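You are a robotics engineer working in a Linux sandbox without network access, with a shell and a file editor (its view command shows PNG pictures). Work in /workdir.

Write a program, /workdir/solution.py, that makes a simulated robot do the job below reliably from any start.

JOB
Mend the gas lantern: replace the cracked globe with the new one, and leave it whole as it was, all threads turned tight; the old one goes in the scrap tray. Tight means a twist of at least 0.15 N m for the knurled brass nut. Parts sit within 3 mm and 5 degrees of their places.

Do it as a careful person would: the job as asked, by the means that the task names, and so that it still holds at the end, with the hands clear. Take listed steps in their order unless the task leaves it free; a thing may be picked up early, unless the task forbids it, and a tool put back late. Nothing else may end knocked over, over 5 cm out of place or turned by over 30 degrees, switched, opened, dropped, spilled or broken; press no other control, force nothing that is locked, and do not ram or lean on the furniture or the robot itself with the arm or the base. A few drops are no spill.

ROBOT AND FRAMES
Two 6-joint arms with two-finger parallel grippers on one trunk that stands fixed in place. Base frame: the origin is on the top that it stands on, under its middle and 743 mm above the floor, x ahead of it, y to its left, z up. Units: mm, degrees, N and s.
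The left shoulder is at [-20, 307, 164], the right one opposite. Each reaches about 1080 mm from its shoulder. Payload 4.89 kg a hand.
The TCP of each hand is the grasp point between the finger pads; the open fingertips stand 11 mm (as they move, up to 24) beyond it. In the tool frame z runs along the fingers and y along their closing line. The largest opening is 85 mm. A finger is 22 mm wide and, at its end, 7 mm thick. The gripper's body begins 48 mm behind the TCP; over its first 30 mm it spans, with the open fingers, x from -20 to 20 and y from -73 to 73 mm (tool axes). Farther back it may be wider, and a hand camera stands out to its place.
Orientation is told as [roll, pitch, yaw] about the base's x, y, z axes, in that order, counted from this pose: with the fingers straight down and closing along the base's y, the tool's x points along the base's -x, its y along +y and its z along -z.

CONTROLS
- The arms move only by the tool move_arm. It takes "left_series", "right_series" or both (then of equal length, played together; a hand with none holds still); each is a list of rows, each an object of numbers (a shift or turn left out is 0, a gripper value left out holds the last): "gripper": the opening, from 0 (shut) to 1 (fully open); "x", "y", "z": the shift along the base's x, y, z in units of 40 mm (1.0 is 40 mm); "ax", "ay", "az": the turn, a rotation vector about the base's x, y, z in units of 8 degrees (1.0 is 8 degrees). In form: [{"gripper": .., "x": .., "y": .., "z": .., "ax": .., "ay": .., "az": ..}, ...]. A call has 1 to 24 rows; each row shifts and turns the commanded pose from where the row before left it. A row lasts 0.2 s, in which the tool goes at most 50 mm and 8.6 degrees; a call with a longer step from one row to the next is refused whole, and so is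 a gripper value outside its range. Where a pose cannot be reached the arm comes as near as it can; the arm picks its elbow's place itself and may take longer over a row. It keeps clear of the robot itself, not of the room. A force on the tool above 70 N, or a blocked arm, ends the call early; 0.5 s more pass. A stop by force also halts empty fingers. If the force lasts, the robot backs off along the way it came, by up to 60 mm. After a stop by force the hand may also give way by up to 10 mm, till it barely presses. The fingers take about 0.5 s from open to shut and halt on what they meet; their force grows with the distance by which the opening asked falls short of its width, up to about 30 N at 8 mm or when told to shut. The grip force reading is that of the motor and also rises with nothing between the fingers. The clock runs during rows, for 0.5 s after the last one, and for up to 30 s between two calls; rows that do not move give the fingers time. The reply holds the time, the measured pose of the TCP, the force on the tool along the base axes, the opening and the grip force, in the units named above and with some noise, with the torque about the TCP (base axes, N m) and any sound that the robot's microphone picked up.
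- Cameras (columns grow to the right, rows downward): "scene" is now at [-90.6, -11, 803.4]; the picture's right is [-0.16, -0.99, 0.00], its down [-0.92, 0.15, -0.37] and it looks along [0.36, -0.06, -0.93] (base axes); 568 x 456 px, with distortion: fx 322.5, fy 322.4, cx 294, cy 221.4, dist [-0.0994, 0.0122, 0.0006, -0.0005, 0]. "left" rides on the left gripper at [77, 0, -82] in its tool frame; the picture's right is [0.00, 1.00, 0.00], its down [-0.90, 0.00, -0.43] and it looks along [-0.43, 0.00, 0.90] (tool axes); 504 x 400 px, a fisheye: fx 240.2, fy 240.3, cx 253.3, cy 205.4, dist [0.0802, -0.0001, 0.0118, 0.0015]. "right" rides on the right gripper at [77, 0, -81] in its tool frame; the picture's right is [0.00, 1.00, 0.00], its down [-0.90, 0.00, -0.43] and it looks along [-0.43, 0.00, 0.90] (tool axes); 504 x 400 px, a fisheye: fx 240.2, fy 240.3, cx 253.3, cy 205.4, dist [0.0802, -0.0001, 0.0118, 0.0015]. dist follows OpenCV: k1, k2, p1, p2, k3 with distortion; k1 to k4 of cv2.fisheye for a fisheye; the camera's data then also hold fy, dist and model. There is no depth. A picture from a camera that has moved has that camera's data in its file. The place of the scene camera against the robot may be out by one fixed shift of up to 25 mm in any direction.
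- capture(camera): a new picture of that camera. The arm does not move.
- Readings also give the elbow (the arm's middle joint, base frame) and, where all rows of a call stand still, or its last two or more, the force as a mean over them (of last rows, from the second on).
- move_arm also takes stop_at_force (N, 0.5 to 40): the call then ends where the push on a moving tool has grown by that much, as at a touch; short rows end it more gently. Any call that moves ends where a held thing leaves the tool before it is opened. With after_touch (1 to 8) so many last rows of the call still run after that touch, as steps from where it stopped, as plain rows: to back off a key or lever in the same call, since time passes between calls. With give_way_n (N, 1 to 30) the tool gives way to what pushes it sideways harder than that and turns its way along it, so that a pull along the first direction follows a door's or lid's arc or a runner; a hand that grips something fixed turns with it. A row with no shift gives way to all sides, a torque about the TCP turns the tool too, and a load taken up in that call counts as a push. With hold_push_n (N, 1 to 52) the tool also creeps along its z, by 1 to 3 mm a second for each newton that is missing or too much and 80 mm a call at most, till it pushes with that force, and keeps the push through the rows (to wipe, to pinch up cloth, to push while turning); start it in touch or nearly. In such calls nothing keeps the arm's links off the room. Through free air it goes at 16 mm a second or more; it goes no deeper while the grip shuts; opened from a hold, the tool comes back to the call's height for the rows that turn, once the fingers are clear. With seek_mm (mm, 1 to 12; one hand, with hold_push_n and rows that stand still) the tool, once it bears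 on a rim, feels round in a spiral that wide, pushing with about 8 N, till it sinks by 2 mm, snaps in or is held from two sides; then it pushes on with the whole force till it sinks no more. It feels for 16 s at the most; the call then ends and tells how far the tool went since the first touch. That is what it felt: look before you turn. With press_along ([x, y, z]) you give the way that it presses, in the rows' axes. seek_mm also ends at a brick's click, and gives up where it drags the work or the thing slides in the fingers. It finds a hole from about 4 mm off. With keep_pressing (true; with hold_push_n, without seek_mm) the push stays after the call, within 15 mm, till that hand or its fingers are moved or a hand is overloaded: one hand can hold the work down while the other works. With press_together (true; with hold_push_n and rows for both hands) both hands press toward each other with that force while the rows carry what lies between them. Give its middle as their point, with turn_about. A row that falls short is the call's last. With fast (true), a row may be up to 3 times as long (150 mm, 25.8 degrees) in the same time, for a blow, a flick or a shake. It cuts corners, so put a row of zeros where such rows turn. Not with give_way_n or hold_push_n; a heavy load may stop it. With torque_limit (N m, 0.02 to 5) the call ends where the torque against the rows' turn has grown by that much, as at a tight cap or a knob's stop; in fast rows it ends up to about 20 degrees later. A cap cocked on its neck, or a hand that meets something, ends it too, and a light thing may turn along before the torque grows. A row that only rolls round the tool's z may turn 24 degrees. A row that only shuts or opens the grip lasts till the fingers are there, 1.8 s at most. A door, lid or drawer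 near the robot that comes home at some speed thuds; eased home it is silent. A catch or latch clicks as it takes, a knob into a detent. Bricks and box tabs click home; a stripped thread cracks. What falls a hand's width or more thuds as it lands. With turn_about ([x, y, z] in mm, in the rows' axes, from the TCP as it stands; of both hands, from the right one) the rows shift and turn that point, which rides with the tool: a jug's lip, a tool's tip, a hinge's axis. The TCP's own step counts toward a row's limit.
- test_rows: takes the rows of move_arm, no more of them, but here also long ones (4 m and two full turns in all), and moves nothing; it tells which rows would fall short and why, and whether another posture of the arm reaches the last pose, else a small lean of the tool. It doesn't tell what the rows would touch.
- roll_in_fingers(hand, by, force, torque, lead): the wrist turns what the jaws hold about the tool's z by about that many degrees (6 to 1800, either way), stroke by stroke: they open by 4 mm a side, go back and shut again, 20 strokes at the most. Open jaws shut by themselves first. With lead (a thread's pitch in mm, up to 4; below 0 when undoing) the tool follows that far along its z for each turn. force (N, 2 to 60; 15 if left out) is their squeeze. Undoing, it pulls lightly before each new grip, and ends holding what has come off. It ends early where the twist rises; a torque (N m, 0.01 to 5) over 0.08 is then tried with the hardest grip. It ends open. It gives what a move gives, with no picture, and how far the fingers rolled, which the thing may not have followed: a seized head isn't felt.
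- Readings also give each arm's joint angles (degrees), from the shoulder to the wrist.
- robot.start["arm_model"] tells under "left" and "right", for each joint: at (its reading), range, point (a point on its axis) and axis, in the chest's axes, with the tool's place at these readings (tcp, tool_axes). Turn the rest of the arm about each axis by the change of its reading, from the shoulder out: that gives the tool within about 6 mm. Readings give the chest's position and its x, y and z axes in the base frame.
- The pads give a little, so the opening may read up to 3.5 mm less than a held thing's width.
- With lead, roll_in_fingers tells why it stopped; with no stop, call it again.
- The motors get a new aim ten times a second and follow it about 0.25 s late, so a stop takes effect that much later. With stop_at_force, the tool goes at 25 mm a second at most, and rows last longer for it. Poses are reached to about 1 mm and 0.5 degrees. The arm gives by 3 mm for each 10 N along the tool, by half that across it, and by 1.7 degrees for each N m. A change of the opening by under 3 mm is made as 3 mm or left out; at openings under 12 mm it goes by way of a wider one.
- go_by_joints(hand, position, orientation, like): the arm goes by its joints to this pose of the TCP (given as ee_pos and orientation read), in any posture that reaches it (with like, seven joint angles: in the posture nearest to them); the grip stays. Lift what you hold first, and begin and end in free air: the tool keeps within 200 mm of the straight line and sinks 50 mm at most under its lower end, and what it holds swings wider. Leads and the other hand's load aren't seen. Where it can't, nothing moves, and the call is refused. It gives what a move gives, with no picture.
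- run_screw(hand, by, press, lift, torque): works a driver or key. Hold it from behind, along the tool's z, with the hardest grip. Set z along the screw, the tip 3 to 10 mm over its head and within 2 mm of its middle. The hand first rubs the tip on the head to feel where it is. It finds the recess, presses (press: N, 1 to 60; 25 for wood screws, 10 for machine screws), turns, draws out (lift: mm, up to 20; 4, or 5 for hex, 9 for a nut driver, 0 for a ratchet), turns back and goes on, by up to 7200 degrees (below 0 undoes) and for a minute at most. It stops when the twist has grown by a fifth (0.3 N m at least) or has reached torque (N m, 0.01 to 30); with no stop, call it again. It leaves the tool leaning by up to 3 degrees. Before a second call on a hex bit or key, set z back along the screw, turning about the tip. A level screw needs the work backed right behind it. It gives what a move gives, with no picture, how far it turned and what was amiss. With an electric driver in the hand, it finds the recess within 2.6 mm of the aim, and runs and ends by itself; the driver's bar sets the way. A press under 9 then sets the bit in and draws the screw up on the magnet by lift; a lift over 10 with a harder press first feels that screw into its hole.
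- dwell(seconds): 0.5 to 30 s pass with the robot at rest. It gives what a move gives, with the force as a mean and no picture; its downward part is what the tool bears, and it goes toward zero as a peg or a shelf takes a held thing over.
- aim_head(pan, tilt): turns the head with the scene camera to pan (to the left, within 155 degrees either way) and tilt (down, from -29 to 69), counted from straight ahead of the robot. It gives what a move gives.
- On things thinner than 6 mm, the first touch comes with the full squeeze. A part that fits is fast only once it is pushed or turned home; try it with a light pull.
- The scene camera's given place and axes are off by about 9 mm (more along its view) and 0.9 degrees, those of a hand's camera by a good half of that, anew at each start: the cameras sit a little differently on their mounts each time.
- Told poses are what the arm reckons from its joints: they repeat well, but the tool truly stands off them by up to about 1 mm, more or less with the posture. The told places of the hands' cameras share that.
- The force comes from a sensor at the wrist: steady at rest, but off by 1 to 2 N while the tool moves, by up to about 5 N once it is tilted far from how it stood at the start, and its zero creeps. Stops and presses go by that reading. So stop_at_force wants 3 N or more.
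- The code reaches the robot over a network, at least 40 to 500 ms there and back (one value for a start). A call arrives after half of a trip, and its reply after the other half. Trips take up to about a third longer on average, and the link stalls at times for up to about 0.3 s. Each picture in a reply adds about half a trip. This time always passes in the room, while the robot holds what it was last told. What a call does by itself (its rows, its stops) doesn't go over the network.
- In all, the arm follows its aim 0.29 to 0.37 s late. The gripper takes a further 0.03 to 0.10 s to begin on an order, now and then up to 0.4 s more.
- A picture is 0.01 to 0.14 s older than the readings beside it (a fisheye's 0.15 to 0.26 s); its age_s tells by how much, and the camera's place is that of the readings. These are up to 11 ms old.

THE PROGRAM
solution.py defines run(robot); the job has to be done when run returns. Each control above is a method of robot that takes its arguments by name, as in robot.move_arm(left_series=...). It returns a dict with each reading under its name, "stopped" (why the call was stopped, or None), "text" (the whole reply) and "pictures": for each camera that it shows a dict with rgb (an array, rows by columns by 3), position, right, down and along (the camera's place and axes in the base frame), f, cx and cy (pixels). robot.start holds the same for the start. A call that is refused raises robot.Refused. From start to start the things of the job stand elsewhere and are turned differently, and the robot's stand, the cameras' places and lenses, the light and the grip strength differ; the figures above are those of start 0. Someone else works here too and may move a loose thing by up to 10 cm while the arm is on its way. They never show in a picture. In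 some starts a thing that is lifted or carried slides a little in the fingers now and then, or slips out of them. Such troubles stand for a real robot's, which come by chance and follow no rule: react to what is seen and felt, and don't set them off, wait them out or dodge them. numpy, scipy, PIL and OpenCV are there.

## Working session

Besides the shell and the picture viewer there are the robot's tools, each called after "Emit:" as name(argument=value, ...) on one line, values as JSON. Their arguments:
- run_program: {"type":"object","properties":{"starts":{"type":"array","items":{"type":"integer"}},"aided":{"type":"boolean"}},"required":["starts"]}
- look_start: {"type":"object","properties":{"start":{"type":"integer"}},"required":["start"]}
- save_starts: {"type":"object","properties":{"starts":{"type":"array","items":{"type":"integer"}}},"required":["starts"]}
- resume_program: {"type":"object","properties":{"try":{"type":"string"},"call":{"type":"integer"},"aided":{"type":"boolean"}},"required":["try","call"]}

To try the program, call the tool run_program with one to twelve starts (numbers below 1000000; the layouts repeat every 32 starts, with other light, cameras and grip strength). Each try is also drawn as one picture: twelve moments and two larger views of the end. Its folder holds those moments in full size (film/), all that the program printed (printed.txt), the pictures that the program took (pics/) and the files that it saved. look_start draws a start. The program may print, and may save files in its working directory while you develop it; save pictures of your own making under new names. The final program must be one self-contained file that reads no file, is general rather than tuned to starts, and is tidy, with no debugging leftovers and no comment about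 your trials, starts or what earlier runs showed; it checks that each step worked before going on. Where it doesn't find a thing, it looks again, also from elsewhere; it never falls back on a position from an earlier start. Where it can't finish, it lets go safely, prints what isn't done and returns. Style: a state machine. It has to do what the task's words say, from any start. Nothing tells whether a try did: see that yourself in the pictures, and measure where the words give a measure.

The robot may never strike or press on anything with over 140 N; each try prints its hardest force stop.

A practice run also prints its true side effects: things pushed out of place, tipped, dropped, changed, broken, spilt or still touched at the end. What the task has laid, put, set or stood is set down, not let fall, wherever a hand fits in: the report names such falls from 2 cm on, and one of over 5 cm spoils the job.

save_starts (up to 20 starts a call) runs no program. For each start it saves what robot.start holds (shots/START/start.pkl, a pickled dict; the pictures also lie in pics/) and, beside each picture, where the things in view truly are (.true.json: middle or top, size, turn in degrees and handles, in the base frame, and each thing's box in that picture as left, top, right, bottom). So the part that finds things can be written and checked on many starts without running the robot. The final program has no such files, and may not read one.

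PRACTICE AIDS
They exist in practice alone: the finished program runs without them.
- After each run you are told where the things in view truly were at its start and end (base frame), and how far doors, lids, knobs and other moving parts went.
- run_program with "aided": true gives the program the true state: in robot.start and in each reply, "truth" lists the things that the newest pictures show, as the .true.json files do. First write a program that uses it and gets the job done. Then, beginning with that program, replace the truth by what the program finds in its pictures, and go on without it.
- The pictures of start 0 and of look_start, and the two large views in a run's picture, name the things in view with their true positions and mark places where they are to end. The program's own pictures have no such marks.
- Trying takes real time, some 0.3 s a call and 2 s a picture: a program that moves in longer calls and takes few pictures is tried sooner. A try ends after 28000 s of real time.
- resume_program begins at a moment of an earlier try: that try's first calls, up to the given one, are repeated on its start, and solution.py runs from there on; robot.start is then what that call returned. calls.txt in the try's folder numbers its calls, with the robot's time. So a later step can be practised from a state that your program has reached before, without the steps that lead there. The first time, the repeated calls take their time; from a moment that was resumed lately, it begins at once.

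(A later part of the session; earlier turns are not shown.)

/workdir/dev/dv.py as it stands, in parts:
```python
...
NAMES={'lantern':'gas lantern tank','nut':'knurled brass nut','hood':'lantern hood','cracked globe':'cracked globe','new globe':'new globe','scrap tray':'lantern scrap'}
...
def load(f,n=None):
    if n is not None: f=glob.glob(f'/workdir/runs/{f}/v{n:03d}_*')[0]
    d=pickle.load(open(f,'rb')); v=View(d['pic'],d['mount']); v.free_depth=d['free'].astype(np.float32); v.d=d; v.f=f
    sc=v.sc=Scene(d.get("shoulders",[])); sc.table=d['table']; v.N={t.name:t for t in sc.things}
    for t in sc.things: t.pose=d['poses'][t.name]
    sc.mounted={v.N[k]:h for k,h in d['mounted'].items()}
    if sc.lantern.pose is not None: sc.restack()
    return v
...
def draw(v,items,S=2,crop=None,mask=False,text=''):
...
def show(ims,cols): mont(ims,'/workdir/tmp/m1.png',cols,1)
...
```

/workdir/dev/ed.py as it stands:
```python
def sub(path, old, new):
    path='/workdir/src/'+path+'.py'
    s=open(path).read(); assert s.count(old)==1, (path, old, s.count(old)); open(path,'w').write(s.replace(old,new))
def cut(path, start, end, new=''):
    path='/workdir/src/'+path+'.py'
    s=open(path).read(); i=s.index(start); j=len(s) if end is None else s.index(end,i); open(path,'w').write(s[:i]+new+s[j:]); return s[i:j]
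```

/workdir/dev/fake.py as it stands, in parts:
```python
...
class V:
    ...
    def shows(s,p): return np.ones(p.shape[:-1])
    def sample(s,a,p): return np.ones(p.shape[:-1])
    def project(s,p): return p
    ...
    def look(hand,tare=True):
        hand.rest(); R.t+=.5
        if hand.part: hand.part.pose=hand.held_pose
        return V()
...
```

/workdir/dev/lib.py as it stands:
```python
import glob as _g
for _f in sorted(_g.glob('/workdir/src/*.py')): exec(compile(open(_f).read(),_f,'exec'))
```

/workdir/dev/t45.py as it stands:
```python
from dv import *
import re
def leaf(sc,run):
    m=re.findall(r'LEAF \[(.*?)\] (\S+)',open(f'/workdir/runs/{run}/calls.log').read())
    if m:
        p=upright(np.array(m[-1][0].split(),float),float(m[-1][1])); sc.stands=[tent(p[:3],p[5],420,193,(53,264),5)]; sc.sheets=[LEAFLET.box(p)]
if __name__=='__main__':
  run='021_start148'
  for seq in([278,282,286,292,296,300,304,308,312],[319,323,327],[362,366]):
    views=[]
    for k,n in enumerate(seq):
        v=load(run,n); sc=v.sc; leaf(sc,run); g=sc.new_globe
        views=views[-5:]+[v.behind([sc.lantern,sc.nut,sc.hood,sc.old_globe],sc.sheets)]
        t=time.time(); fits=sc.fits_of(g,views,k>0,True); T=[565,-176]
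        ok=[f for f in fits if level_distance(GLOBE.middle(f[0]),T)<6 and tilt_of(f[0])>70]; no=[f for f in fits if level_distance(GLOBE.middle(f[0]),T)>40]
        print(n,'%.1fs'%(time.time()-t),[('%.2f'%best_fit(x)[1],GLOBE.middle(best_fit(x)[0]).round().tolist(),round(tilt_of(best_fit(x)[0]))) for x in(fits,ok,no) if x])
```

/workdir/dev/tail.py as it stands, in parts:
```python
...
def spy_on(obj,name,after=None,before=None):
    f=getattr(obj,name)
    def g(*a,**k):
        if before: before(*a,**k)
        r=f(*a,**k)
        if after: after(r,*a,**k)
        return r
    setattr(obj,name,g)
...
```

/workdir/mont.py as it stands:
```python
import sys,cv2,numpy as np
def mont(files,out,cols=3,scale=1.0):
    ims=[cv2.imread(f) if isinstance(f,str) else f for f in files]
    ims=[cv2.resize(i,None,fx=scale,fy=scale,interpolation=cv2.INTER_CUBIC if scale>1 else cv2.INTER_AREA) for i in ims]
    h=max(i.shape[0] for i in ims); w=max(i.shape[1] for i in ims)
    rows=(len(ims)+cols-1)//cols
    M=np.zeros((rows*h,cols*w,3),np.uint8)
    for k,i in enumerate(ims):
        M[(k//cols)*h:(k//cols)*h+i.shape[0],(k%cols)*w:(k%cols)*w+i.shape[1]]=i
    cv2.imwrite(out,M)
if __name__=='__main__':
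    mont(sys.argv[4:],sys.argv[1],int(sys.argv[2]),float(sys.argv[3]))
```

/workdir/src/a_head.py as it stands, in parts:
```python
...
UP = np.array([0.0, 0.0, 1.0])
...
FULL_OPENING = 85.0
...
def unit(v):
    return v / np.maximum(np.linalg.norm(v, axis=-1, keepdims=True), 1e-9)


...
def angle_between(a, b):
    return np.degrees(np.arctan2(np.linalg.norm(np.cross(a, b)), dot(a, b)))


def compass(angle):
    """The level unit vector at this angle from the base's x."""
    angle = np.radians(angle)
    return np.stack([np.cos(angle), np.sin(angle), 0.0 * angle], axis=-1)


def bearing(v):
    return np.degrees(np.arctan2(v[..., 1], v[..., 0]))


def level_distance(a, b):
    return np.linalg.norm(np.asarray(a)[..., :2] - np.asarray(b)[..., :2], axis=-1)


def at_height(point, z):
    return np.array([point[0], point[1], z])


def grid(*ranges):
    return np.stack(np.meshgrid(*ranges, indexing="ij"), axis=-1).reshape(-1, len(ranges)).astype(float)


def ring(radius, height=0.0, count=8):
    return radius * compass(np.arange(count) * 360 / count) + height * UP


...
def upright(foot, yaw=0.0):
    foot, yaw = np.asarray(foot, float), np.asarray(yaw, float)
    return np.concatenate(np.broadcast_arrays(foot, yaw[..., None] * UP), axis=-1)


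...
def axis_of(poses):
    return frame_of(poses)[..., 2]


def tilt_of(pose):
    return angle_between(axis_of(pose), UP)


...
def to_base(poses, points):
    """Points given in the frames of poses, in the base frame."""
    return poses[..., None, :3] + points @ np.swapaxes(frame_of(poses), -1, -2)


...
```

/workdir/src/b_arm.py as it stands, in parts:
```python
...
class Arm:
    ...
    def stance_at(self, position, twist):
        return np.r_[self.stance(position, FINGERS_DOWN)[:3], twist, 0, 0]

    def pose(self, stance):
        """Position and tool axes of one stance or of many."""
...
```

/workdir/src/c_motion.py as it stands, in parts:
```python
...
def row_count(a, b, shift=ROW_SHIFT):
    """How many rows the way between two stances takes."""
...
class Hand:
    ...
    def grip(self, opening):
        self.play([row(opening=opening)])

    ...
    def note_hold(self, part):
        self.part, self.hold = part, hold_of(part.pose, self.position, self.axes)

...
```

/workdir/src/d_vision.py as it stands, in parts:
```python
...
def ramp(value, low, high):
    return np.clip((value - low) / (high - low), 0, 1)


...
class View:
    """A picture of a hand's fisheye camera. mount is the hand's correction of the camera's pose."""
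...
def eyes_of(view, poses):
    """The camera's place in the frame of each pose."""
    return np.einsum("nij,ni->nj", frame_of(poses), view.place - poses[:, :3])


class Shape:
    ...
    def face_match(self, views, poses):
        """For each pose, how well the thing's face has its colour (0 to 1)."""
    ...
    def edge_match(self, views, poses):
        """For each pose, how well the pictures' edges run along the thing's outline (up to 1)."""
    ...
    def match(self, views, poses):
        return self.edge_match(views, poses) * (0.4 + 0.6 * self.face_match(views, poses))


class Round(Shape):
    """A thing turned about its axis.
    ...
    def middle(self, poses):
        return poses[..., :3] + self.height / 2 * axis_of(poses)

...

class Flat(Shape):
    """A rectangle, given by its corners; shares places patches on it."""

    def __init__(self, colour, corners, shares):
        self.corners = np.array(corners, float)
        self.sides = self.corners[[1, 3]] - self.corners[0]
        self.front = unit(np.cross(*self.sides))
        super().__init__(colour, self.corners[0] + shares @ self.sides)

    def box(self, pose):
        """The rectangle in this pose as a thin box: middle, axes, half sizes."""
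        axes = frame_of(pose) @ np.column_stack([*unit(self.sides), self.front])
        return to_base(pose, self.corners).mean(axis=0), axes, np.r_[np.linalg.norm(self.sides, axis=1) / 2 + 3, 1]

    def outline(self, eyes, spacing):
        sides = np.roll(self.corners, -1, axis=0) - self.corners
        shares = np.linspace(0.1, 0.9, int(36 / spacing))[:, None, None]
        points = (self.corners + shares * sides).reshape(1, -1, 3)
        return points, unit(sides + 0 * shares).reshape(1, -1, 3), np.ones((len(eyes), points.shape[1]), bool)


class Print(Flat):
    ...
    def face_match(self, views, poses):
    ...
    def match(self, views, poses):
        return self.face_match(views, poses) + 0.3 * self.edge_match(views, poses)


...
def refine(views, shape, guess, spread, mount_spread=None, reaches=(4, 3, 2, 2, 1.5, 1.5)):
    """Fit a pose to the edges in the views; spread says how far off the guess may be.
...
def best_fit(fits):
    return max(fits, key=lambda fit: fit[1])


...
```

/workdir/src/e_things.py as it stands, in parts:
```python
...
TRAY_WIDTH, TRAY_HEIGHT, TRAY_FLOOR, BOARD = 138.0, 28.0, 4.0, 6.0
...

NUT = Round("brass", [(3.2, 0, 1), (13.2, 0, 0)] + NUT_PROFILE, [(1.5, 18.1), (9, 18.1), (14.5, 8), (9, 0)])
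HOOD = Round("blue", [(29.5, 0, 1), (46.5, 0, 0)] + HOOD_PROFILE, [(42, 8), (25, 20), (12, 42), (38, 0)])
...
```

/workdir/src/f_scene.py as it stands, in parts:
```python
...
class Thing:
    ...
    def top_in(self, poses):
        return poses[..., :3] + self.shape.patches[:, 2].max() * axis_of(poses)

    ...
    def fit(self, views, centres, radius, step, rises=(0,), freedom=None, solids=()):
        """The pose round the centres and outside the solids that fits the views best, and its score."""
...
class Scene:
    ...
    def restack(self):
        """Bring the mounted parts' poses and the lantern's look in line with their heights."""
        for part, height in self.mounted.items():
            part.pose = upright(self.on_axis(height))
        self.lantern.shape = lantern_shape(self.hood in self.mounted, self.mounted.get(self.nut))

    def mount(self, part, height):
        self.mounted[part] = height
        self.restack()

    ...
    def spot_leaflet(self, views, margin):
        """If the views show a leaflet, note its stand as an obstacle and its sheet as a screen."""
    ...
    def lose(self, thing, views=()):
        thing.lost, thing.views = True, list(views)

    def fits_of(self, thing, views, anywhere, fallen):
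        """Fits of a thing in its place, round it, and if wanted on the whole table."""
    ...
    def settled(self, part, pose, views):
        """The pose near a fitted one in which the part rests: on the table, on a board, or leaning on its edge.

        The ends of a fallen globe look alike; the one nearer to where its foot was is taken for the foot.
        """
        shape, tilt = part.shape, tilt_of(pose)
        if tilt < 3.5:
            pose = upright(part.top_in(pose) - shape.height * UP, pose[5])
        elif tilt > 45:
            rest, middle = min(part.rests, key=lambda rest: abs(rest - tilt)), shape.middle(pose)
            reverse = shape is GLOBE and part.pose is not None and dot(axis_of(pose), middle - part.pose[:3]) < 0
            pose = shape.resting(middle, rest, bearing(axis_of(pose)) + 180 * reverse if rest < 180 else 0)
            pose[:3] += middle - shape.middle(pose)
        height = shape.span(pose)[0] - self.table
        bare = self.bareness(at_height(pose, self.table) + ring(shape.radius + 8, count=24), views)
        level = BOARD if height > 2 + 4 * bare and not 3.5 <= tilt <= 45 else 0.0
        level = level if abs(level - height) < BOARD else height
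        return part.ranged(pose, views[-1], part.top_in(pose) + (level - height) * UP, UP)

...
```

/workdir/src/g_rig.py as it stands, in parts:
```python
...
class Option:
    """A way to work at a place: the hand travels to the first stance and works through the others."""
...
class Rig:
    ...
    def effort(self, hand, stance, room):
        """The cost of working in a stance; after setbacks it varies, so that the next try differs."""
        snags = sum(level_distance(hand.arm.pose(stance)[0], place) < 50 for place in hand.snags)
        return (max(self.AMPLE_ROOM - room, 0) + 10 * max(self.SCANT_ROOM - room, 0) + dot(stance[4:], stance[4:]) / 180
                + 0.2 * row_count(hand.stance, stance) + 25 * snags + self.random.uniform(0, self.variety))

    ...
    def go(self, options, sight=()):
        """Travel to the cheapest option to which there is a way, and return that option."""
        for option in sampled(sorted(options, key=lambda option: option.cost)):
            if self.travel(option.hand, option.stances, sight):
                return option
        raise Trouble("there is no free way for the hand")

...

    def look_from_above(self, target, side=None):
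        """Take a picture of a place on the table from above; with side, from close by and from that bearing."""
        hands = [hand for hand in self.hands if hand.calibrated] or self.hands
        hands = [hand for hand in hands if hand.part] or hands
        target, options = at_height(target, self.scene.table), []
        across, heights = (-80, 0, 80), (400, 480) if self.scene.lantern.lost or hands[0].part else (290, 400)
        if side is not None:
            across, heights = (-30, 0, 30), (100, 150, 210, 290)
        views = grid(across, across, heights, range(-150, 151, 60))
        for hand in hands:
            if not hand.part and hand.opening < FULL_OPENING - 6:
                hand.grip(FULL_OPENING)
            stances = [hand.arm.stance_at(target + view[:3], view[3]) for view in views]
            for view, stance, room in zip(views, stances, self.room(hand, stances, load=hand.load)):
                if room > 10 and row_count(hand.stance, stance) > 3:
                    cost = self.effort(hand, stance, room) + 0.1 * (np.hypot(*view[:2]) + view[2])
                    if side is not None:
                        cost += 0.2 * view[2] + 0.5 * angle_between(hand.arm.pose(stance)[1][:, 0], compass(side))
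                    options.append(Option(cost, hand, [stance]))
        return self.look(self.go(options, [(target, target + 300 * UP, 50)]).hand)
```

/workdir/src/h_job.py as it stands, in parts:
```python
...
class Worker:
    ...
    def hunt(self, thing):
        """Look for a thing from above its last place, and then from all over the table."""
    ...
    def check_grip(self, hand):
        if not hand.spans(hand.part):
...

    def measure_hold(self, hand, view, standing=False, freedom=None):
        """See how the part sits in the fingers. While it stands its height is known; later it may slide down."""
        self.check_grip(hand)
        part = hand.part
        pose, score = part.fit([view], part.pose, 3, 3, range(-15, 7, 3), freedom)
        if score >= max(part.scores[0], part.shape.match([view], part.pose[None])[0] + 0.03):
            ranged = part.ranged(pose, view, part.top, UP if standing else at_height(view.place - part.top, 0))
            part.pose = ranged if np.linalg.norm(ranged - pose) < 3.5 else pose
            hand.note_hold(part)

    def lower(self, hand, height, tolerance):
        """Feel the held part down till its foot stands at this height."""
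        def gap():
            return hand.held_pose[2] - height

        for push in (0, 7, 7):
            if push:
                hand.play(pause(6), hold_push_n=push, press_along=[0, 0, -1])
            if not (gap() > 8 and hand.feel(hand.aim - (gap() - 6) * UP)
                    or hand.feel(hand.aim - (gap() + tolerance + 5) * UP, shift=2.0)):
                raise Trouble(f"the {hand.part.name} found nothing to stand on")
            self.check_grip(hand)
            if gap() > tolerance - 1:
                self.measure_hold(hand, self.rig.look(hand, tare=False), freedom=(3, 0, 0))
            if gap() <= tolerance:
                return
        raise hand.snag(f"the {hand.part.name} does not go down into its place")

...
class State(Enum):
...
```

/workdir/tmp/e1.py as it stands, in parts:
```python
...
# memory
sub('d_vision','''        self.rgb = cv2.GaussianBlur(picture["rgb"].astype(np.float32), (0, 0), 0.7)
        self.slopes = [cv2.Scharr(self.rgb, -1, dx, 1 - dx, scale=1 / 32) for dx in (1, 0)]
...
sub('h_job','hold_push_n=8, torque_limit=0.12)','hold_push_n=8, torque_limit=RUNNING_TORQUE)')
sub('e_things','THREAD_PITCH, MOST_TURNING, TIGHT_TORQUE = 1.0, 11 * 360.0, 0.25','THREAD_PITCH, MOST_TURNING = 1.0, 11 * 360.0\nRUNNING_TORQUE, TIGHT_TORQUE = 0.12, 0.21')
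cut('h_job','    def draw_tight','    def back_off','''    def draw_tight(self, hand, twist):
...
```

```bash
cd /workdir && grep -n "STATE" runs/022_start148/calls.log | awk '{printf "%s %s; ",$2,$4}'; echo; grep -n "STATE" runs/022_start163/calls.log | awk '{printf "%s %s; ",$2,$4}'; echo; dev/seg 022_start148 218 262 150 | grep -vE "r10 |r20 |r520" | cut -c1-150
```

```text
0 LOOK_ROUND; 32 CALIBRATE; 62 FIND_THINGS; 89 UNSCREW; 150 NUT_ASIDE; 161 HOOD_ASIDE; 189 SCRAP_GLOBE; 218 FIT_GLOBE; 253 RECOVER; 255 FIT_GLOBE; 273 RECOVER; 275 FIT_GLOBE; 356 RECOVER; 362 FIT_GLOBE; 414 FIT_HOOD; 458 FIT_NUT; 508 RECOVER; 510 FIT_NUT; 521 TIGHTEN; 579 INSPECT; 594 SCRAP_GLOBE; 594 WITHDRAW; 
0 LOOK_ROUND; 32 CALIBRATE; 62 FIND_THINGS; 62 UNSCREW; 126 NUT_ASIDE; 139 HOOD_ASIDE; 167 SCRAP_GLOBE; 196 FIT_GLOBE; 249 RECOVER; 257 FIT_GLOBE; 307 RECOVER; 309 FIT_GLOBE; 325 FIT_HOOD; 337 RECOVER; 339 FIT_HOOD; 394 RECOVER; 401 FIT_HOOD; 450 FIT_NUT; 484 RECOVER; 492 FIT_NUT; 539 RECOVER; 541 FIT_NUT; 557 RECOVER; 559 FIT_NUT; 623 RECOVER; 625 FIT_NUT; 641 RECOVER; 643 FIT_NUT; 811 RECOVER; 822 FIT_NUT; 915 TIGHTEN; 972 INSPECT; 985 SCRAP_GLOBE; 985 WITHDRAW; 
# 218 cracked_globe r12 v1 0.34 -0.5 0.4 -0.0 tilt 0.0 0
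# 218 scrap_tray r12 v1 0.74 -2.3 2.4 -0.1 tilt 0.0 None
# 218 STATE FIT_GLOBE 372.5
219  left 374.6 101.6 206.6 129.4 -0.1 0.0 162.9 0.3 -0.6 -0.8 0.1 0.05 -0.02 82.5  
221  left 379.2 509.3 -191.0 127.7 -10.5 -4.0 179.6 1.0 0.4 0.5 -0.07 0.13 0.05 81.8  
# 223 new_globe r12 v1 0.57 -0.2 -0.0 0.1 tilt 8.9 9
224  left 381.9 506.4 -188.1 128.8 -8.5 -2.8 179.5 0.9 -0.2 -0.2 0.04 0.15 0.02 81.8  
225  left F5.0 385.5 506.1 -188.0 73.2 -8.5 -2.6 179.5 0.7 0.3 1.3 -0.06 0.1 0.04 81.8  
# 227 new_globe r12 v1 0.57 -0.5 -0.5 0.0 tilt 8.9 9
228  left 388.1 506.1 -188.0 73.5 -8.5 -2.6 179.5 0.7 0.4 1.2 -0.07 0.09 0.05 81.8  
229  left 389.2 506.0 -187.9 73.9 -8.5 -2.6 179.5 0.5 0.2 2.2 0.02 0.05 0.03 57.1 (newglobe 505 -182 36 72.0 9) (globoard 494 -112 0 130.0 180) 
# 231 new_globe r3 v1 0.53 -0.5 -0.3 0.1 tilt 9.0 9
232  left 392.8 506.0 -188.7 83.5 -8.5 -2.6 179.5 0.7 0.5 -0.4 -0.07 0.1 0.01 57.1 (newglobe 505 -183 46 72.0 9) 
233  left 394.2 505.9 -188.6 128.8 -8.5 -2.6 179.5 1.0 0.6 -1.2 -0.07 0.14 0.01 57.1 (newglobe 504 -183 91 72.0 9) 
# 235 new_globe r3 v1 0.50 0.2 0.3 -0.3 tilt 9.1 9
237  left 399.2 273.7 -22.2 315.6 0.2 0.5 -121.3 1.3 0.5 -1.0 -0.03 0.18 -0.01 56.4 (newglobe 274 -22 277 136.0 0) 
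# 239 new_globe r3 v1 0.33 -2.9 -2.1 -4.0 tilt 1.8 0
# 239 lantern r12 v1 0.44 0.3 0.1 -0.1 tilt 0.1 0
240  left 402.4 275.2 -23.0 315.3 0.7 2.4 -121.8 1.5 0.4 -0.9 -0.05 0.22 0.01 56.4 (newglobe 277 -22 277 135.0 2) 
241  left F5.0 407.9 275.5 -23.2 219.4 0.7 2.4 -121.8 1.1 -0.1 0.0 0.03 0.16 0.01 56.4 (newglobe 277 -22 181 135.0 2) 
242  left F5.0 410.9 275.6 -23.1 174.7 0.7 2.4 -121.8 0.4 -0.4 0.1 0.09 0.07 0.01 56.4 (newglobe 277 -22 137 135.0 2) 
243  left F5.0 412.1 275.8 -23.4 174.7 0.7 2.4 -121.9 0.5 -0.4 0.3 0.01 0.03 0.01 56.4  " 3 : TOUCH"
244 dwell seconds=0.5 413.2 (newglobe 276 -21 137 135.0 2) 
# 245 new_globe r3 v1 0.33 -0.0 0.0 -0.4 tilt 0.2 2
246  left hold_push_n=7  415.5 274.9 -23.2 174.5 0.6 2.7 -121.8 -1.3 0.0 7.9 0.34 0.03 0.05 56.4 (newglobe 276 -22 136 135.0 2) 
247  left F5.0 416.8 274.8 -23.6 174.1 0.7 2.3 -121.9 0.5 -0.2 0.0 0.02 0.17 0.0 56.4 (newglobe 276 -22 136 135.0 3) " 3 : TOUCH"
# 249 new_globe r3 v1 0.30 2.0 1.4 2.3 tilt 0.1 3
250  left hold_push_n=7  420.1 274.9 -23.6 174.2 0.6 2.4 -121.9 -2.5 0.6 5.8 0.11 0.21 0.01 56.4  
251  left F5.0 421.3 274.7 -23.7 174.1 0.7 2.4 -121.8 0.7 -0.1 0.9 0.06 0.1 0.0 56.4  " 3 : TOUCH"
# 253 new_globe r3 v1 0.33 0.3 0.4 0.2 tilt 0.1 3
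# 253 STATE RECOVER 422.4
255  left 426.2 274.7 -22.8 314.9 0.7 2.4 -121.8 0.7 0.3 -0.9 -0.03 0.12 -0.01 56.4 (newglobe 276 -21 277 135.0 3) 
# 255 STATE FIT_GLOBE 426.2
257  left 427.7 274.7 -23.0 316.5 0.7 2.4 -121.3 1.1 0.0 -0.9 0.0 0.16 -0.02 56.4 (newglobe 276 -21 278 136.0 3) 
# 259 new_globe r3 v1 0.31 -1.6 -1.6 -1.5 tilt 1.5 3
# 259 lantern r12 v1 0.45 0.7 0.4 -0.1 tilt 0.1 0
260  left 431.0 275.6 -22.9 316.0 0.7 2.4 -121.9 0.8 -0.1 -1.7 0.03 0.11 -0.02 56.4 (newglobe 277 -21 278 135.0 3) 
261  left F5.0 436.5 275.3 -22.7 222.5 0.7 2.4 -121.8 1.0 0.2 -0.6 0.0 0.16 0.02 56.4 (newglobe 277 -21 184 135.0 3) 
262  left F5.0 439.7 275.7 -23.0 176.1 0.7 2.4 -121.8 1.4 -0.8 -0.2 0.12 0.21 0.02 56.4 (newglobe 277 -21 138 135.0 3) 
```

```bash
cd /workdir/dev && cat > t46.py <<'E'
from dv import *
ims=[]
run=sys.argv[1]
for n in map(int,sys.argv[2:]):
    v=load(run,n); part=v.N[v.d['held']]; p,s=part.fit([v],part.pose,3,3,range(-15,7,3)); k=part.shape.match([v],part.pose[None])[0]
    q=refine([v],part.shape,part.pose,[3,3,3,4,4,.01]); t=v.d['truth'][NAMES[part.name]]
    print(n,t['centre'],t['tilt'],*[(part.shape.middle(x),round(tilt_of(x),1),'%.2f e%.2f f%.2f'%(part.shape.match([v],x[None])[0],part.shape.edge_match([v],x[None])[0],part.shape.face_match([v],x[None])[0])) for x in(part.pose,p,q)],sep='\n  ')
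    box=(165,160,345,340)
    ims+=[draw(v,[(part.shape,part.pose)],2,box),draw(v,[(part.shape,p)],2,box)]
show(ims,4)
E
python t46.py 022_start148 235 239
```

```text
235
  [504.0, -183.0, 91.0]
  9
  (array([ 503.8, -184. ,   90.1]), np.float64(8.9), '0.45 e0.49 f0.86')
  (array([ 504.2, -182.7,   90.7]), np.float64(9.1), '0.50 e0.55 f0.86')
  (array([ 504.2, -182.7,   90.7]), np.float64(9.1), '0.50 e0.55 f0.86')
239
  [274.0, -22.0, 277.0]
  0
  (array([273.8, -22.3, 276.6]), np.float64(0.1), '0.28 e0.37 f0.60')
  (array([271.1, -24.1, 273. ]), np.float64(1.8), '0.33 e0.40 f0.72')
  (array([274.1, -21.9, 276.6]), np.float64(0.2), '0.28 e0.36 f0.61')
```

View /workdir/tmp/m1.png

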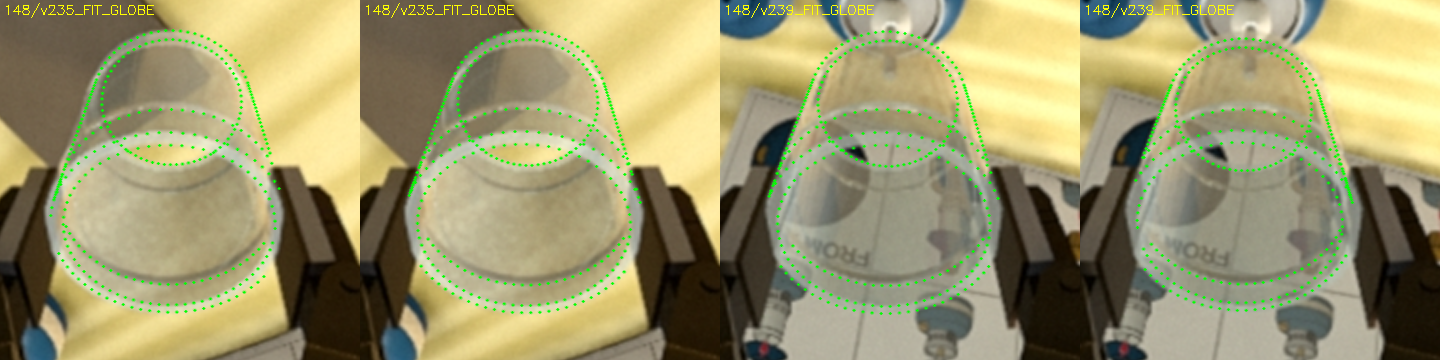

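```bash
cd /workdir && f() { dev/seg $1 $2 $3 150 | grep -vE "r10 |r20 |r520|SLIP" | grep -E "nut|lantern|STATE" | sed -E 's/^([0-9]+) +(left|right) (\S+ )?\S+ (\S+ \S+ \S+ \S+ \S+ \S+) \S+ \S+ (\S+) \S+ \S+ \S+ (\S+) \(/\1 \4 Fz \5 w\6 (/' | cut -c1-120; }; f 022_start148 466 521; echo; f 022_start163 504 557
```

```text
# 472 nut r12 v3 0.74 0.9 0.2 0.2 tilt 0.4 0
# 479 nut r12 v1 0.63 1.6 0.5 1.9 tilt 3.7 0
# 483 nut r12 v1 0.55 1.2 0.1 0.4 tilt 3.4 0
485 220.1 109.1 26.7 -2.1 26.4 89.3 Fz -0.2 w27.7 (branut 220 101 6 81.0 0) 
# 487 nut r3 v1 0.47 1.0 0.7 -6.4 tilt 2.9 0
488 219.9 108.6 37.1 -2.1 26.4 89.3 Fz -1.0 w27.7 (branut 220 101 17 81.0 0) 
489 219.7 108.5 79.0 -2.1 26.3 89.3 Fz -1.3 w27.7 (branut 220 100 59 81.0 0) 
490 dwell seconds=0.5 793.7 (branut 220 100 58 81.0 0) 
# 491 nut r3 v1 0.56 0.5 1.1 0.1 tilt 7.1 0
493 275.8 -15.8 278.6 -2.7 33.4 74.4 Fz -1.0 w27.7 (branut 273 -26 259 66.0 7) 
# 495 nut r3 v1 0.46 1.4 1.1 0.4 tilt 2.2 7
# 495 lantern r12 v1 0.33 1.8 -1.7 -0.1 tilt 0.1 0
496 277.5 -15.9 277.9 -2.7 33.4 74.4 Fz -1.1 w27.7 (branut 275 -27 258 66.0 7) 
497 277.5 -15.4 242.5 -2.7 33.4 74.4 Fz 0.2 w27.7 (branut 275 -27 221 68.0 6) " 10 : TOUCH"
# 499 nut r3 v1 0.48 0.6 1.1 0.9 tilt 0.4 6
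501 277.5 -15.4 242.1 -2.7 33.4 74.4 Fz -0.9 w27.7 (branut 275 -27 221 69.0 3) " 1 : TOUCH"
# 503 nut r3 v1 0.51 0.7 1.1 1.4 tilt 0.4 3
504  right hold_push_n=7  811.8 277.5 -15.2 241.7 -2.8 33.6 74.4 -1.7 -0.7 8.7 -0.25 -0.02 0.03 27.7 (lanhood 274 -24 17
505 277.8 -15.9 240.6 -2.8 33.8 74.4 Fz 12.2 w27.7 (lanhood 275 -24 178 -10.0 0) (branut 275 -27 220 70.0 2) 
506 278.1 -16.3 239.1 -2.7 33.8 74.6 Fz -0.3 w27.7 (lanhood 274 -24 178 -10.0 0) (branut 275 -28 221 72.0 7) "
507 dwell seconds=0.5 815.1 (branut 275 -27 221 72.0 7) 
# 508 nut r3 v1 0.59 0.7 -0.1 0.7 tilt 0.2 7
# 508 STATE RECOVER 815.1
510 277.6 -15.6 279.4 -2.4 33.3 74.7 Fz -1.5 w27.7 (branut 275 -27 261 72.0 7) 
# 510 STATE FIT_NUT 817.6
512 278.2 -13.7 277.7 -2.4 33.3 74.7 Fz -1.1 w27.7 (branut 275 -25 259 72.0 7) 
# 514 nut r3 v1 0.61 1.4 -0.2 0.3 tilt 4.4 7
# 514 lantern r12 v1 0.35 1.6 -1.6 -0.1 tilt 0.1 0
516 277.7 -14.1 238.0 -2.4 33.3 74.7 Fz -0.9 w27.7 (branut 275 -25 220 72.0 7) 
518 277.7 -14.0 233.0 -2.5 33.3 74.7 Fz -0.9 w48.5 (lantank 275 -24 104 97.0 0) (branut 275 -24 214 72.0 0) 
# 521 nut r12 v1 0.00 -11.5 -12.5 -208.1 tilt 0.0 0
# 521 nut r2 v1 0.58 0.8 -0.4 0.5 tilt 0.0 0
# 521 lantern r12 v1 0.52 0.8 -0.9 -0.1 tilt 0.1 0
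# 521 STATE TIGHTEN 830.6

# 506 nut r12 v3 0.61 0.8 0.4 3.2 tilt 1.2 180
# 511 nut r12 v1 0.52 1.7 1.2 2.1 tilt 9.8 180
# 515 nut r12 v1 0.39 0.1 0.1 3.9 tilt 0.4 180
517 191.4 -237.0 27.3 -0.9 5.5 44.5 Fz -0.4 w27.6 (branut 187 -242 10 21.0 179) 
# 519 nut r3 v1 0.28 -0.7 -0.8 4.7 tilt 2.6 179
520 191.3 -237.1 36.6 -0.9 5.5 44.5 Fz -1.0 w27.6 (branut 187 -242 20 21.0 179) 
521 191.1 -237.3 85.8 -0.6 5.6 44.6 Fz -0.2 w27.6 (branut 186 -242 69 21.0 179) 
522 dwell seconds=0.5 841.6 (branut 186 -242 68 21.0 179) 
# 523 nut r3 v1 0.32 0.2 -0.8 4.0 tilt 1.5 179
525 221.4 -35.2 271.4 -0.1 3.6 14.5 Fz -0.5 w27.6 (branut 215 -37 254 -9.0 178) 
# 527 nut r3 v1 0.37 -0.2 -0.9 3.7 tilt 10.1 178
# 527 lantern r12 v1 0.47 0.8 -0.5 0.4 tilt 0.0 0
528 221.7 -33.3 271.7 -6.7 11.5 13.8 Fz -0.8 w27.6 (branut 214 -38 256 -9.0 171) 
529 221.5 -33.4 235.0 -6.7 11.5 13.7 Fz 0.9 w27.6 (branut 214 -38 219 -10.0 171) " 10 : TOUCH"
# 531 nut r3 v1 0.38 -1.0 0.1 4.1 tilt 0.3 171
532  right hold_push_n=7  855.4 221.5 -33.3 235.0 -6.7 11.6 13.7 -0.1 0.1 6.2 -0.08 0.08 0.0 27.6 (branut 214 -37 219 -1
# 535 nut r3 v1 0.37 -1.0 -0.6 4.3 tilt 0.3 171
# 539 nut r3 v1 0.38 -0.7 -0.4 3.9 tilt 0.3 171
# 539 STATE RECOVER 862.0
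541 221.5 -33.2 270.6 -6.7 11.5 13.7 Fz -1.2 w27.6 (branut 214 -37 254 -10.0 171) 
# 541 STATE FIT_NUT 864.6
543 215.7 -29.8 270.8 -6.8 11.4 58.4 Fz 0.1 w27.6 (branut 213 -38 255 35.0 171) 
# 545 nut r3 v1 0.35 0.1 -0.0 3.5 tilt 10.0 171
# 545 lantern r12 v1 0.45 0.8 -0.7 0.4 tilt 0.0 0
547 216.0 -29.6 234.8 -6.8 11.5 58.3 Fz 1.2 w27.6 (branut 213 -38 219 35.0 171) " 10 : TOUCH"
# 549 nut r3 v1 0.38 -0.0 -0.5 4.5 tilt 0.3 171
# 553 nut r3 v1 0.37 -0.0 -0.3 4.3 tilt 0.3 171
# 557 nut r3 v1 0.37 0.0 -0.2 4.3 tilt 0.3 171
# 557 STATE RECOVER 883.1
```

```bash
cd /workdir; grep "^# 506 FIT" runs/022_start163/calls.log | sort -k8,8nr | head -5 | cut -c1-120; grep "^# 669 FIT" runs/022_start163/calls.log | sort -k8,8nr | head -3 | cut -c1-120; cd dev; cat > t44.py <<'E'
from dv import *
ims=[]
for run,ns,c in(('022_start163',(498,502,506),(187,-242,10)),('022_start148',(464,468,472),(220,101,6))):
  fs=sorted(glob.glob(f'/workdir/runs/{run}/v*')); i=[k for k,f in enumerate(fs) if f'v{ns[-1]}' in f][0]
  for f in fs[i-2:i+1]:
    v=load(f); px=v.project(np.array(c,float)).astype(int)
    ims+=[draw(v,[],3,(px[0]-40,px[1]-40,px[0]+40,px[1]+40))]
show(ims,6)
E
python t44.py
```

```text
# 506 FIT FIT_NUT nut r130 v3 0.62 0.9 0.3 3.1 tilt 2.0 180
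# 506 FIT FIT_NUT nut r10 v3 0.61 0.7 0.4 3.2 tilt 0.6 180
# 506 FIT FIT_NUT nut r12 v3 0.61 0.8 0.4 3.2 tilt 1.2 180
# 506 FIT FIT_NUT nut r130 v2 0.60 1.2 0.3 2.6 tilt 1.8 180
# 506 FIT FIT_NUT nut r10 v3 0.59 0.8 0.3 0.9 tilt 178.0 180
# 669 FIT FIT_NUT nut r10 v3 0.68 0.6 0.5 0.4 tilt 179.0 180
# 669 FIT FIT_NUT nut r10 v3 0.65 0.7 0.4 2.9 tilt 0.9 180
# 669 FIT FIT_NUT nut r12 v3 0.65 0.7 0.4 2.9 tilt 0.7 180
```

View /workdir/tmp/m1.png

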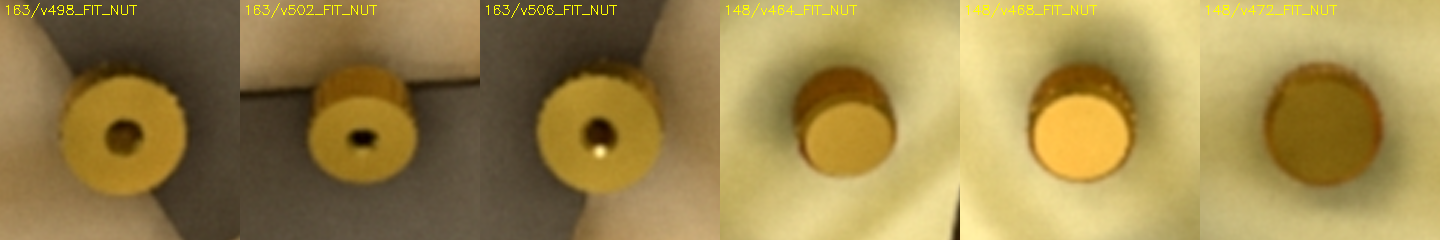

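```bash
cd /workdir && cat > tmp/e.py <<'E'
import sys; sys.path.insert(0,'/workdir/dev')
from ed import *
sub('d_vision','''class Flat(Shape):''','''class Capped(Round):
    """A round thing with a hole in its foot only: a dark spot on its top speaks against a pose."""

    def match(self, views, poses):
        spots, holes = to_base(poses, np.vstack([ring(1.8, self.height), ring(8, self.height)])), []
        for view in views:
            inner, outer = view.sample(view.colours["shade"], view.project(spots)).reshape(-1, 2, 8).min(axis=2).T
            shown = view.shows(spots).all(axis=1) & (unit(eyes_of(view, poses) - self.height * UP)[:, 2] > 0.3)
            holes.append(shown * ramp((inner + 1) / (outer + 1), 0.9, 0.7))
        return super().match(views, poses) * (1 - 0.3 * np.max(holes, axis=0))


class Flat(Shape):''')
sub('e_things','NUT = Round(','NUT = Capped(')
sub('f_scene','''        if tilt < 3.5:
            pose = upright(part.top_in(pose) - shape.height * UP, pose[5])
        elif tilt > 45:''','''        leans = 0.75 * np.degrees(BOARD / (2 * shape.radius)) < tilt <= 45
        if tilt > 45:''')
sub('f_scene','''            pose[:3] += middle - shape.middle(pose)
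''','''            pose[:3] += middle - shape.middle(pose)
        elif not leans:
            pose = upright(part.top_in(pose) - shape.height * UP, pose[5])
''')
sub('f_scene','and not 3.5 <= tilt <= 45 else','and not leans else')
cut('h_job','    def measure_hold(','    def lower(','''    def measure_hold(self, hand, view, standing=False, freedom=None):
        """See how the part sits in the fingers. While it stands its height is known; later it may slide down.

        The more a new pose differs from the old one, the better it has to fit.
        """
        self.check_grip(hand)
        part = hand.part
        pose, score = part.fit([view], part.pose, 3, 3, range(-15, 7, 3), freedom)
        change = np.linalg.norm(pose[:3] - part.pose[:3]) + angle_between(axis_of(pose), axis_of(part.pose))
        if score >= max(part.scores[0], part.shape.match([view], part.pose[None])[0] + min(0.014 * change, 0.08)):
            ranged = part.ranged(pose, view, part.top, UP if standing else at_height(view.place - part.top, 0))
            part.pose = ranged if standing or np.linalg.norm(ranged - pose) < 3.5 else pose
            hand.note_hold(part)

''')
E
python tmp/e.py; cd dev; cat > t47.py <<'E'
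from t45 import *
for log in sorted(glob.glob('/workdir/runs/02[12]_*/calls.log')):
    run=log.split('/')[-2]; fs=sorted(glob.glob(f'/workdir/runs/{run}/v*'))
    for n in sorted(set(re.findall(r'# (\d+) FIT FIT_NUT nut r12 v3',open(log).read()))):
        i=[k for k,f in enumerate(fs) if f'v{int(n):03d}' in f][0]; vs=[load(f) for f in fs[i-2:i+1]]; sc=vs[-1].sc; leaf(sc,run)
        nxt=[pickle.load(open(f,'rb')) for f in fs[i:i+14]]; nxt=[d for d in nxt if d['held']]; t=nxt[0]['truth'][NAMES['nut']] if nxt else {}
        fits=sc.fits_of(sc.nut,vs,False,True); p,s=best_fit(fits); o=[f for f in fits if angle_between(axis_of(f[0]),axis_of(p))>60]
        q=sc.settled(sc.nut,p,vs)
        print(run,n,'%.2f'%s,round(tilt_of(p)),'next %.2f'%best_fit(o)[1],round(tilt_of(best_fit(o)[0])),'true',t.get('tilt'),t and NUT.middle(q)-t['centre'])
E
python t47.py
```

```text
021_start130 284 0.69 1 next 0.47 179 true 0 [1.4 0.5 0. ]
021_start130 358 0.54 87 next 0.46 13 true 88 [ 2.3 -1.2  1.3]
021_start131 353 0.68 1 next 0.48 179 true 0 [ 0.6 -0.3  0.4]
021_start131 428 0.50 89 next 0.49 98 true 88 [-0.4 -0.8  0.6]
021_start136 357 0.65 1 next 0.47 174 true 0 [ 0.4 -1.  -0.1]
021_start136 427 0.53 89 next 0.52 15 true 89 [-0.5  0.3  0.2]
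021_start141 294 0.57 0 next 0.43 107 true 0 [0.1 0.4 0. ]
021_start141 368 0.43 96 next 0.43 90 true 88 [-3.6  0.7  0.3]
021_start141 403 0.58 178 next 0.37 0 true 180 [0.4 0.6 0. ]
021_start141 483 0.57 177 next 0.40 118 true 180 [ 0.6 -0.2  0. ]
021_start141 524 0.47 27 next 0.47 87 true 88 [ 1.5 -0.7  0.1]
021_start141 538 0.51 98 next 0.49 88 true 88 [ 1.5 -0.3  0.3]
021_start141 552 0.48 88 next 0.45 97 true 88 [-0.1 -0.5  0.3]
021_start146 285 0.70 1 next 0.45 180 true 0 [ 1.1  1.4 -0.3]
021_start146 359 0.50 88 next 0.40 1 true 88 [-0.5  0.5  0.9]
022_start148 472 0.74 2 next 0.51 177 true 0 [-0.3  0.7 -0.1]
022_start160 357 0.63 1 next 0.45 179 true 1 [ 6.9 51.3  0.2]
022_start160 381 0.62 2 next 0.44 111 true 1 [1.4 0.2 0.2]
022_start163 465 0.68 1 next 0.50 180 true 0 [0.7 0.7 0.4]
022_start163 506 0.61 174 next 0.43 107 true 179 [ 0.5 -0.1  0.4]
022_start163 588 0.64 179 next 0.45 0 true 180 [-1.5  0.5  0.5]
022_start163 669 0.68 179 next 0.47 114 true 180 [ 0.6 -0.5  0.5]
022_start163 714 0.53 90 next 0.46 97 true 87 [1.7 0.5 0.7]
022_start163 756 0.72 0 next 0.49 177 true 1 [-0.7  0.8  0.4]
022_start163 834 0.50 88 next 0.47 19 true 88 [ 1.  -0.2  0.7]
022_start163 885 0.58 1 next 0.44 180 true 0 [0.2 0.8 0.4]
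022_start166 354 0.67 2 next 0.50 178 true 0 [-96.1  26.7   0. ]
022_start166 382 0.62 1 next 0.47 119 true 0 [-0.2  0.3  0. ]
022_start171 359 0.66 0 next 0.47 178 true 0 [-1.1  0.   0.2]
```

```bash
cd /workdir && cat > tmp/e.py <<'E'
import sys; sys.path.insert(0,'/workdir/dev')
from ed import *
sub('d_vision','self.height * UP)[:, 2] > 0.3)','self.height * UP)[:, 2] > 0.25)')
sub('g_rig','''        if side is not None:
            across, heights = (-30, 0, 30), (100, 150, 210, 290)
''','''        slant = np.zeros(3)
        if side is not None:
            across, heights, slant = (-30, 0, 30), (100, 150, 210, 290), 0.5 * compass(side)
''')
sub('g_rig','stance_at(target + view[:3], view[3])','stance_at(target + view[:3] + view[2] * slant, view[3])')
E
python tmp/e.py; cat > dev/resume.py <<'E'


def extra(job,R):
    import glob,re
    run,call,state,lost=open('/workdir/tmp/resume.txt').read().split(',')
    w,sc,rig=job.worker,job.scene,job.rig; N={t.name:t for t in sc.things}
    ds=[pickle.load(open(f,'rb')) for f in sorted(glob.glob(f'/workdir/runs/{run}/v*')) if int(f.split('/v')[-1][:3])<=int(call)]
    d=ds[-1]; sc.table=d['table']; H={h.name:h for h in rig.hands}
    for t in sc.things: t.pose=d['poses'][t.name]
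    sc.mounted={N[k]:h for k,h in d['mounted'].items()}; sc.restack()
    for x in ds:
        if np.abs(x['mount']).max()>0: H[x['hand']].mount[:]=x['mount']; H[x['hand']].calibrated=True
    for x in ds:
        if x['tag'] in('LOOK_ROUND','CALIBRATE') and H[x['hand']].calibrated:
            v=View(x['pic'],H[x['hand']].mount); v.free_depth=x['free'].astype(np.float32); sc.overview.append(v)
    sc.spot_leaflet(sc.overview,5); rig.active=H[d['hand']]; w.wary=True; job.step=State[state]
    p=N[lost.strip()]; p.pose=upright(at_height(rig.active.position,sc.table)); sc.lose(p); w.hunt(p)
    spy_on(w,'study',lambda r,p:tilt_of(p.pose)>5 and print(' study',R.n,p.name,round(tilt_of(p.pose))))
E
./build tail resume; dev/seg 020_start114 154 166 150 | grep -v "r12\|r520"; echo "020_start114,159,SCRAP_GLOBE,hood" > tmp/resume.txt
```

```text
2068 solution.py
154  right 318.5 -24.4 -623.4 680.7 0.1 0.0 14.9 0.4 0.2 -0.5 0.01 0.06 -0.02 85.1  
# 154 SLIP right True -112.5  220.   680.   165.     0.     0. 
156  left 320.5 157.4 -204.9 284.7 0.1 -0.1 -128.5 -0.2 0.1 -0.5 0.0 -0.02 -0.01 22.1 (lanhood 120 -286 20 -16.0 165) heard: thud  5 : the held thing 
# 156 STATE RECOVER 320.5
157 dwell seconds=0.5 321.8 (lanhood 110 -286 17 -23.0 177) 
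158  left 323.4 157.4 -204.9 284.6 0.1 -0.1 -128.3 -0.4 0.3 -0.6 -0.02 -0.06 -0.01 60.0  
159  left 324.5 157.4 -204.9 284.6 0.1 -0.1 -128.3 -0.1 0.4 0.0 -0.02 -0.01 -0.01 60.0  
160  left 325.8 157.3 -204.9 284.6 0.1 -0.1 -128.3 -0.3 0.3 -0.1 -0.02 -0.03 -0.01 85.1  
162  left 327.8 157.6 -205.0 285.4 0.1 -0.1 -98.8 -0.2 -0.7 -0.2 0.12 -0.02 0.0 85.1  
# 164 STATE HOOD_ASIDE 329.1
# 164 STATE SCRAP_GLOBE 329.1
165  left 332.8 157.6 -205.0 285.3 0.1 -0.1 -98.8 -0.4 -0.6 -0.2 0.1 -0.06 0.0 81.9  
```

Emit:
resume_program(try="020_start114", call=159, aided=true)

```text
start 114: the program ran to its end; ended at 876 s after 243 calls; force stops 0; side effects: none; picture: runs/023_start114/film.png
truly, at the start (base frame, mm): gas lantern tank middle [155.0, -87.0, 102.0], turned 144.0 degrees; new globe middle [294.0, -332.0, 36.0], turned -163.0 degrees; lantern hood middle [155.0, -87.0, 176.0], turned 144.0 degrees; knurled brass nut middle [155.0, -87.0, 206.0], turned 144.0 degrees; cracked globe middle [155.0, -87.0, 128.0], turned 144.0 degrees; lantern scrap top [174.0, 199.0, -1.0], turned 95.0 degrees
truly, at the end (base frame, mm): gas lantern tank middle [154.0, -87.0, 102.0], turned 145.0 degrees; new globe middle [154.0, -88.0, 128.0], turned -163.0 degrees; lantern hood middle [110.0, -283.0, 16.0], turned -23.0 degrees; knurled brass nut middle [180.0, 41.0, 4.0], turned 108.0 degrees; cracked globe middle [175.0, 198.0, 34.0], turned 145.0 degrees; lantern scrap top [174.0, 199.0, -1.0], turned 95.0 degrees; lantern leaflet middle [-203.0, -187.0, 127.0], turned 89.0 degrees; spare globe board middle [281.0, -379.0, -2.0], turned 79.0 degrees
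Setback in trying to put the hood back: there is no free way for the hand.
Setback in trying to put the hood back: there is no free way for the hand.
Setback in trying to put the hood back: there is no free way for the hand.
Setback in trying to put the hood back: there is no free way for the hand.
Setback in trying to put the hood back: there is no free way for the hand.
Setback in trying to put the hood back: there is no free way for the hand.
Setback in trying to put the hood back: there is no free way for the hand.
Setback in trying to put the hood back: there is no free way for the hand.
Setback in trying to put the hood back: there is no free way for the hand.
Setback in trying to put the hood back: there is no free way for the hand.
Setback in trying to put the hood back: there is no free way for the hand.
Setback in trying to put the hood back: there is no free way for the hand.
Not done: put the hood back; put the nut back; tighten the nut; check the finished work.
l0 l0 875s
```

```bash
cd /workdir && cat > tmp/e.py <<'E'
import sys; sys.path.insert(0,'/workdir/dev')
from ed import *
cut('g_rig','''    def look_from_above(''',None,'''    def look_from_above(self, target, side=None):
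        """Take a picture of a place on the table from above; with side, best from close by and from that bearing."""
        hands = [hand for hand in self.hands if hand.calibrated] or self.hands
        hands = [hand for hand in hands if hand.part] or hands
        heights, slant = (400, 480) if self.scene.lantern.lost or hands[0].part else (290, 400), UP
        if side is not None:
            heights, slant = (100, 150, 210, 290), UP + 0.5 * compass(side)
        target, across, options = at_height(target, self.scene.table), (-100, -45, 0, 45, 100), []
        spots = grid(across, across, heights, range(-150, 151, 60))
        for hand in hands:
            if not hand.part and hand.opening < FULL_OPENING - 6:
                hand.grip(FULL_OPENING)
            now, stances = hand.stance, [hand.arm.stance_at(target + spot[:3], spot[3]) for spot in spots]
            for spot, stance, room in zip(spots, stances, self.room(hand, stances, load=hand.load)):
                if room > 10 and row_count(now, stance) > 3:
                    cost = self.effort(hand, stance, room) + 0.1 * (level_distance(spot, spot[2] * slant) + spot[2])
                    if side is not None:
                        cost += 0.2 * spot[2] + 0.5 * angle_between(hand.arm.pose(stance)[1][:, 0], compass(side))
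                    options.append(Option(cost, hand, [stance]))
        return self.look(self.go(options, [(target, target + 300 * UP, 50)]).hand)
''')
E
python tmp/e.py; ./build tail resume; grep STATE runs/023_start114/calls.log | head -4; tail -3 runs/023_start114/calls.txt | cut -c1-100; cat dev/t37.py | head -30; cat dev/lay.py | head -40
```

```text
2067 solution.py
# 5 STATE SCRAP_GLOBE 334.8
# 34 STATE FIT_GLOBE 386.6
# 75 STATE FIT_HOOD 454.2
# 83 STATE RECOVER 467.6
400 873.3 s move_arm
401 874.6 s dwell
402 875.6 s move_arm
from lay import *
Scene.bareness=staticmethod(lambda p,v:1)
rng=np.random.default_rng(0)
for n in map(int,sys.argv[1:]):
    w=setup(n); sc=w.scene; rig=w.rig
    for h in rig.hands: h.calibrated=True
    out=''
    for part,tilt in((sc.nut,0),(sc.nut,90),(sc.nut,180),(sc.hood,0),(sc.hood,126),(sc.old_globe,90)):
        keep=dict(sc.mounted); sc.mounted.pop(part); res=[]
        while len(res)<8:
            p=sc.lantern.pose[:3]+rng.uniform(80,250)*compass(rng.uniform(0,360))
            if min(o(p) for o in sc.obstacles([part])+sc.robot_feet)<part.shape.radius+3: continue
            part.pose=part.shape.resting(p,tilt,rng.uniform(0,360) if tilt<180 else 0)
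            try:
                o=min(w.plan_grasp(part,sc.table_spots(part,True) if tilt==180 else sc.seat_of(part)),key=lambda o:o.cost); res.append('%d'%round(angle_between(o.hold[1][:,2],-UP)))
            except Trouble:
                res.append('X'); m=part.shape.middle(part.pose)
                print('  X',part.name[:4],m[:2].astype(int),'dir%d'%bearing(axis_of(part.pose)),'dL%d'%level_distance(m,sc.lantern.pose),'head%d'%min(o(m+100*UP) for o in HEAD_STAND),'leaf%d'%(sc.leaflet(m) if sc.leaflet else 0),[sum(len(rig.options(h,part,part.pose,part.hold(q))) for q in range(-150,151,15) if abs(q)>=30) for h in rig.hands],[[len(rig.options(h,part,sc.seat_of(part)[0],part.hold(q))) for q in (90,-90)] for h in rig.hands])
        out+=' | '+' '.join(res); sc.mounted=keep; sc.restack()
    print(n)
from lib import *
import pickle,json,glob,sys,time
np.set_printoptions(precision=1,suppress=True,linewidth=200)
LEAF={0:(-201,-227,111),1:(-213,-164,103),2:(-247,-97,78),3:(-248,68,83),4:(-172,26,98),5:(-245,16,79),6:(461,103,-65),7:(234,297,52),8:(-247,-126,65),9:(-215,-181,80),10:(-190,-109,78),11:(453,-9,-82),12:(-180,-140,91),13:(-200,139,74),14:(-175,-21,100),15:(-251,84,95),16:(-206,117,100),20:(173,-260,130),27:(-234,-62,85)}
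def truth(n):
    T={}
    for k in (n,n+32):
        for f in glob.glob(f'/workdir/shots/{k}/pics/*.true.json'):
            for t in json.load(open(f))['things']: T.setdefault(t['name'],t)
    for f in glob.glob(f'/workdir/runs/0[01][019]_start{n}/v01[01]*pkl')[:1]:
        for k,t in pickle.load(open(f,'rb'))['truth'].items(): T.setdefault(k,t)
    return T
class Fake:
    class Refused(Exception): pass
    def __init__(s,n): s.start=pickle.load(open(f'/workdir/shots/{n}/start.pkl','rb'))
def setup(n,robot=None):
    T=truth(n); w=Worker(robot or Fake(n)); sc=w.scene
    z0=sc.table=T['gas lantern tank']['foot_top_z'][0]
    sc.lantern.pose=upright(at_height(T['gas lantern tank']['centre'],z0)); sc.restack()
    if 'lantern scrap' in T: sc.tray.pose=upright(at_height(T['lantern scrap']['top'],z0),T['lantern scrap']['yaw'])
    if 'new globe' in T: sc.new_globe.pose=upright(np.array(T['new globe']['centre'])-35*UP)
    if n in LEAF: sc.leaflet=tent(at_height(LEAF[n],z0),LEAF[n][2],420,193,(53,264),5)
    return w
if __name__=='__main__':
  for n in range(32):
    try: w=setup(n)
    except KeyError as e: print(n,'no',e); continue
    sc=w.scene; out='%2d L%s'%(n,sc.lantern.pose[:2].astype(int))
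    for h in w.rig.hands:
        out+=' | %4d %4d %3d'%w.rig.free_arc(h,(230,275,400),85)
        for p in (sc.old_globe.pose,None if sc.tray.pose is None else sc.tray_spots()[0],sc.new_globe.pose):
            part=sc.new_globe if p is sc.new_globe.pose else sc.old_globe
            out+='   ? ' if p is None else ' %2d/%2d'%(len(w.rig.options(h,part,p,part.hold(0))),sum(len(w.rig.options(h,part,p,part.hold(q))) for q in (15,-15,30,-30)))
    print(out)
```

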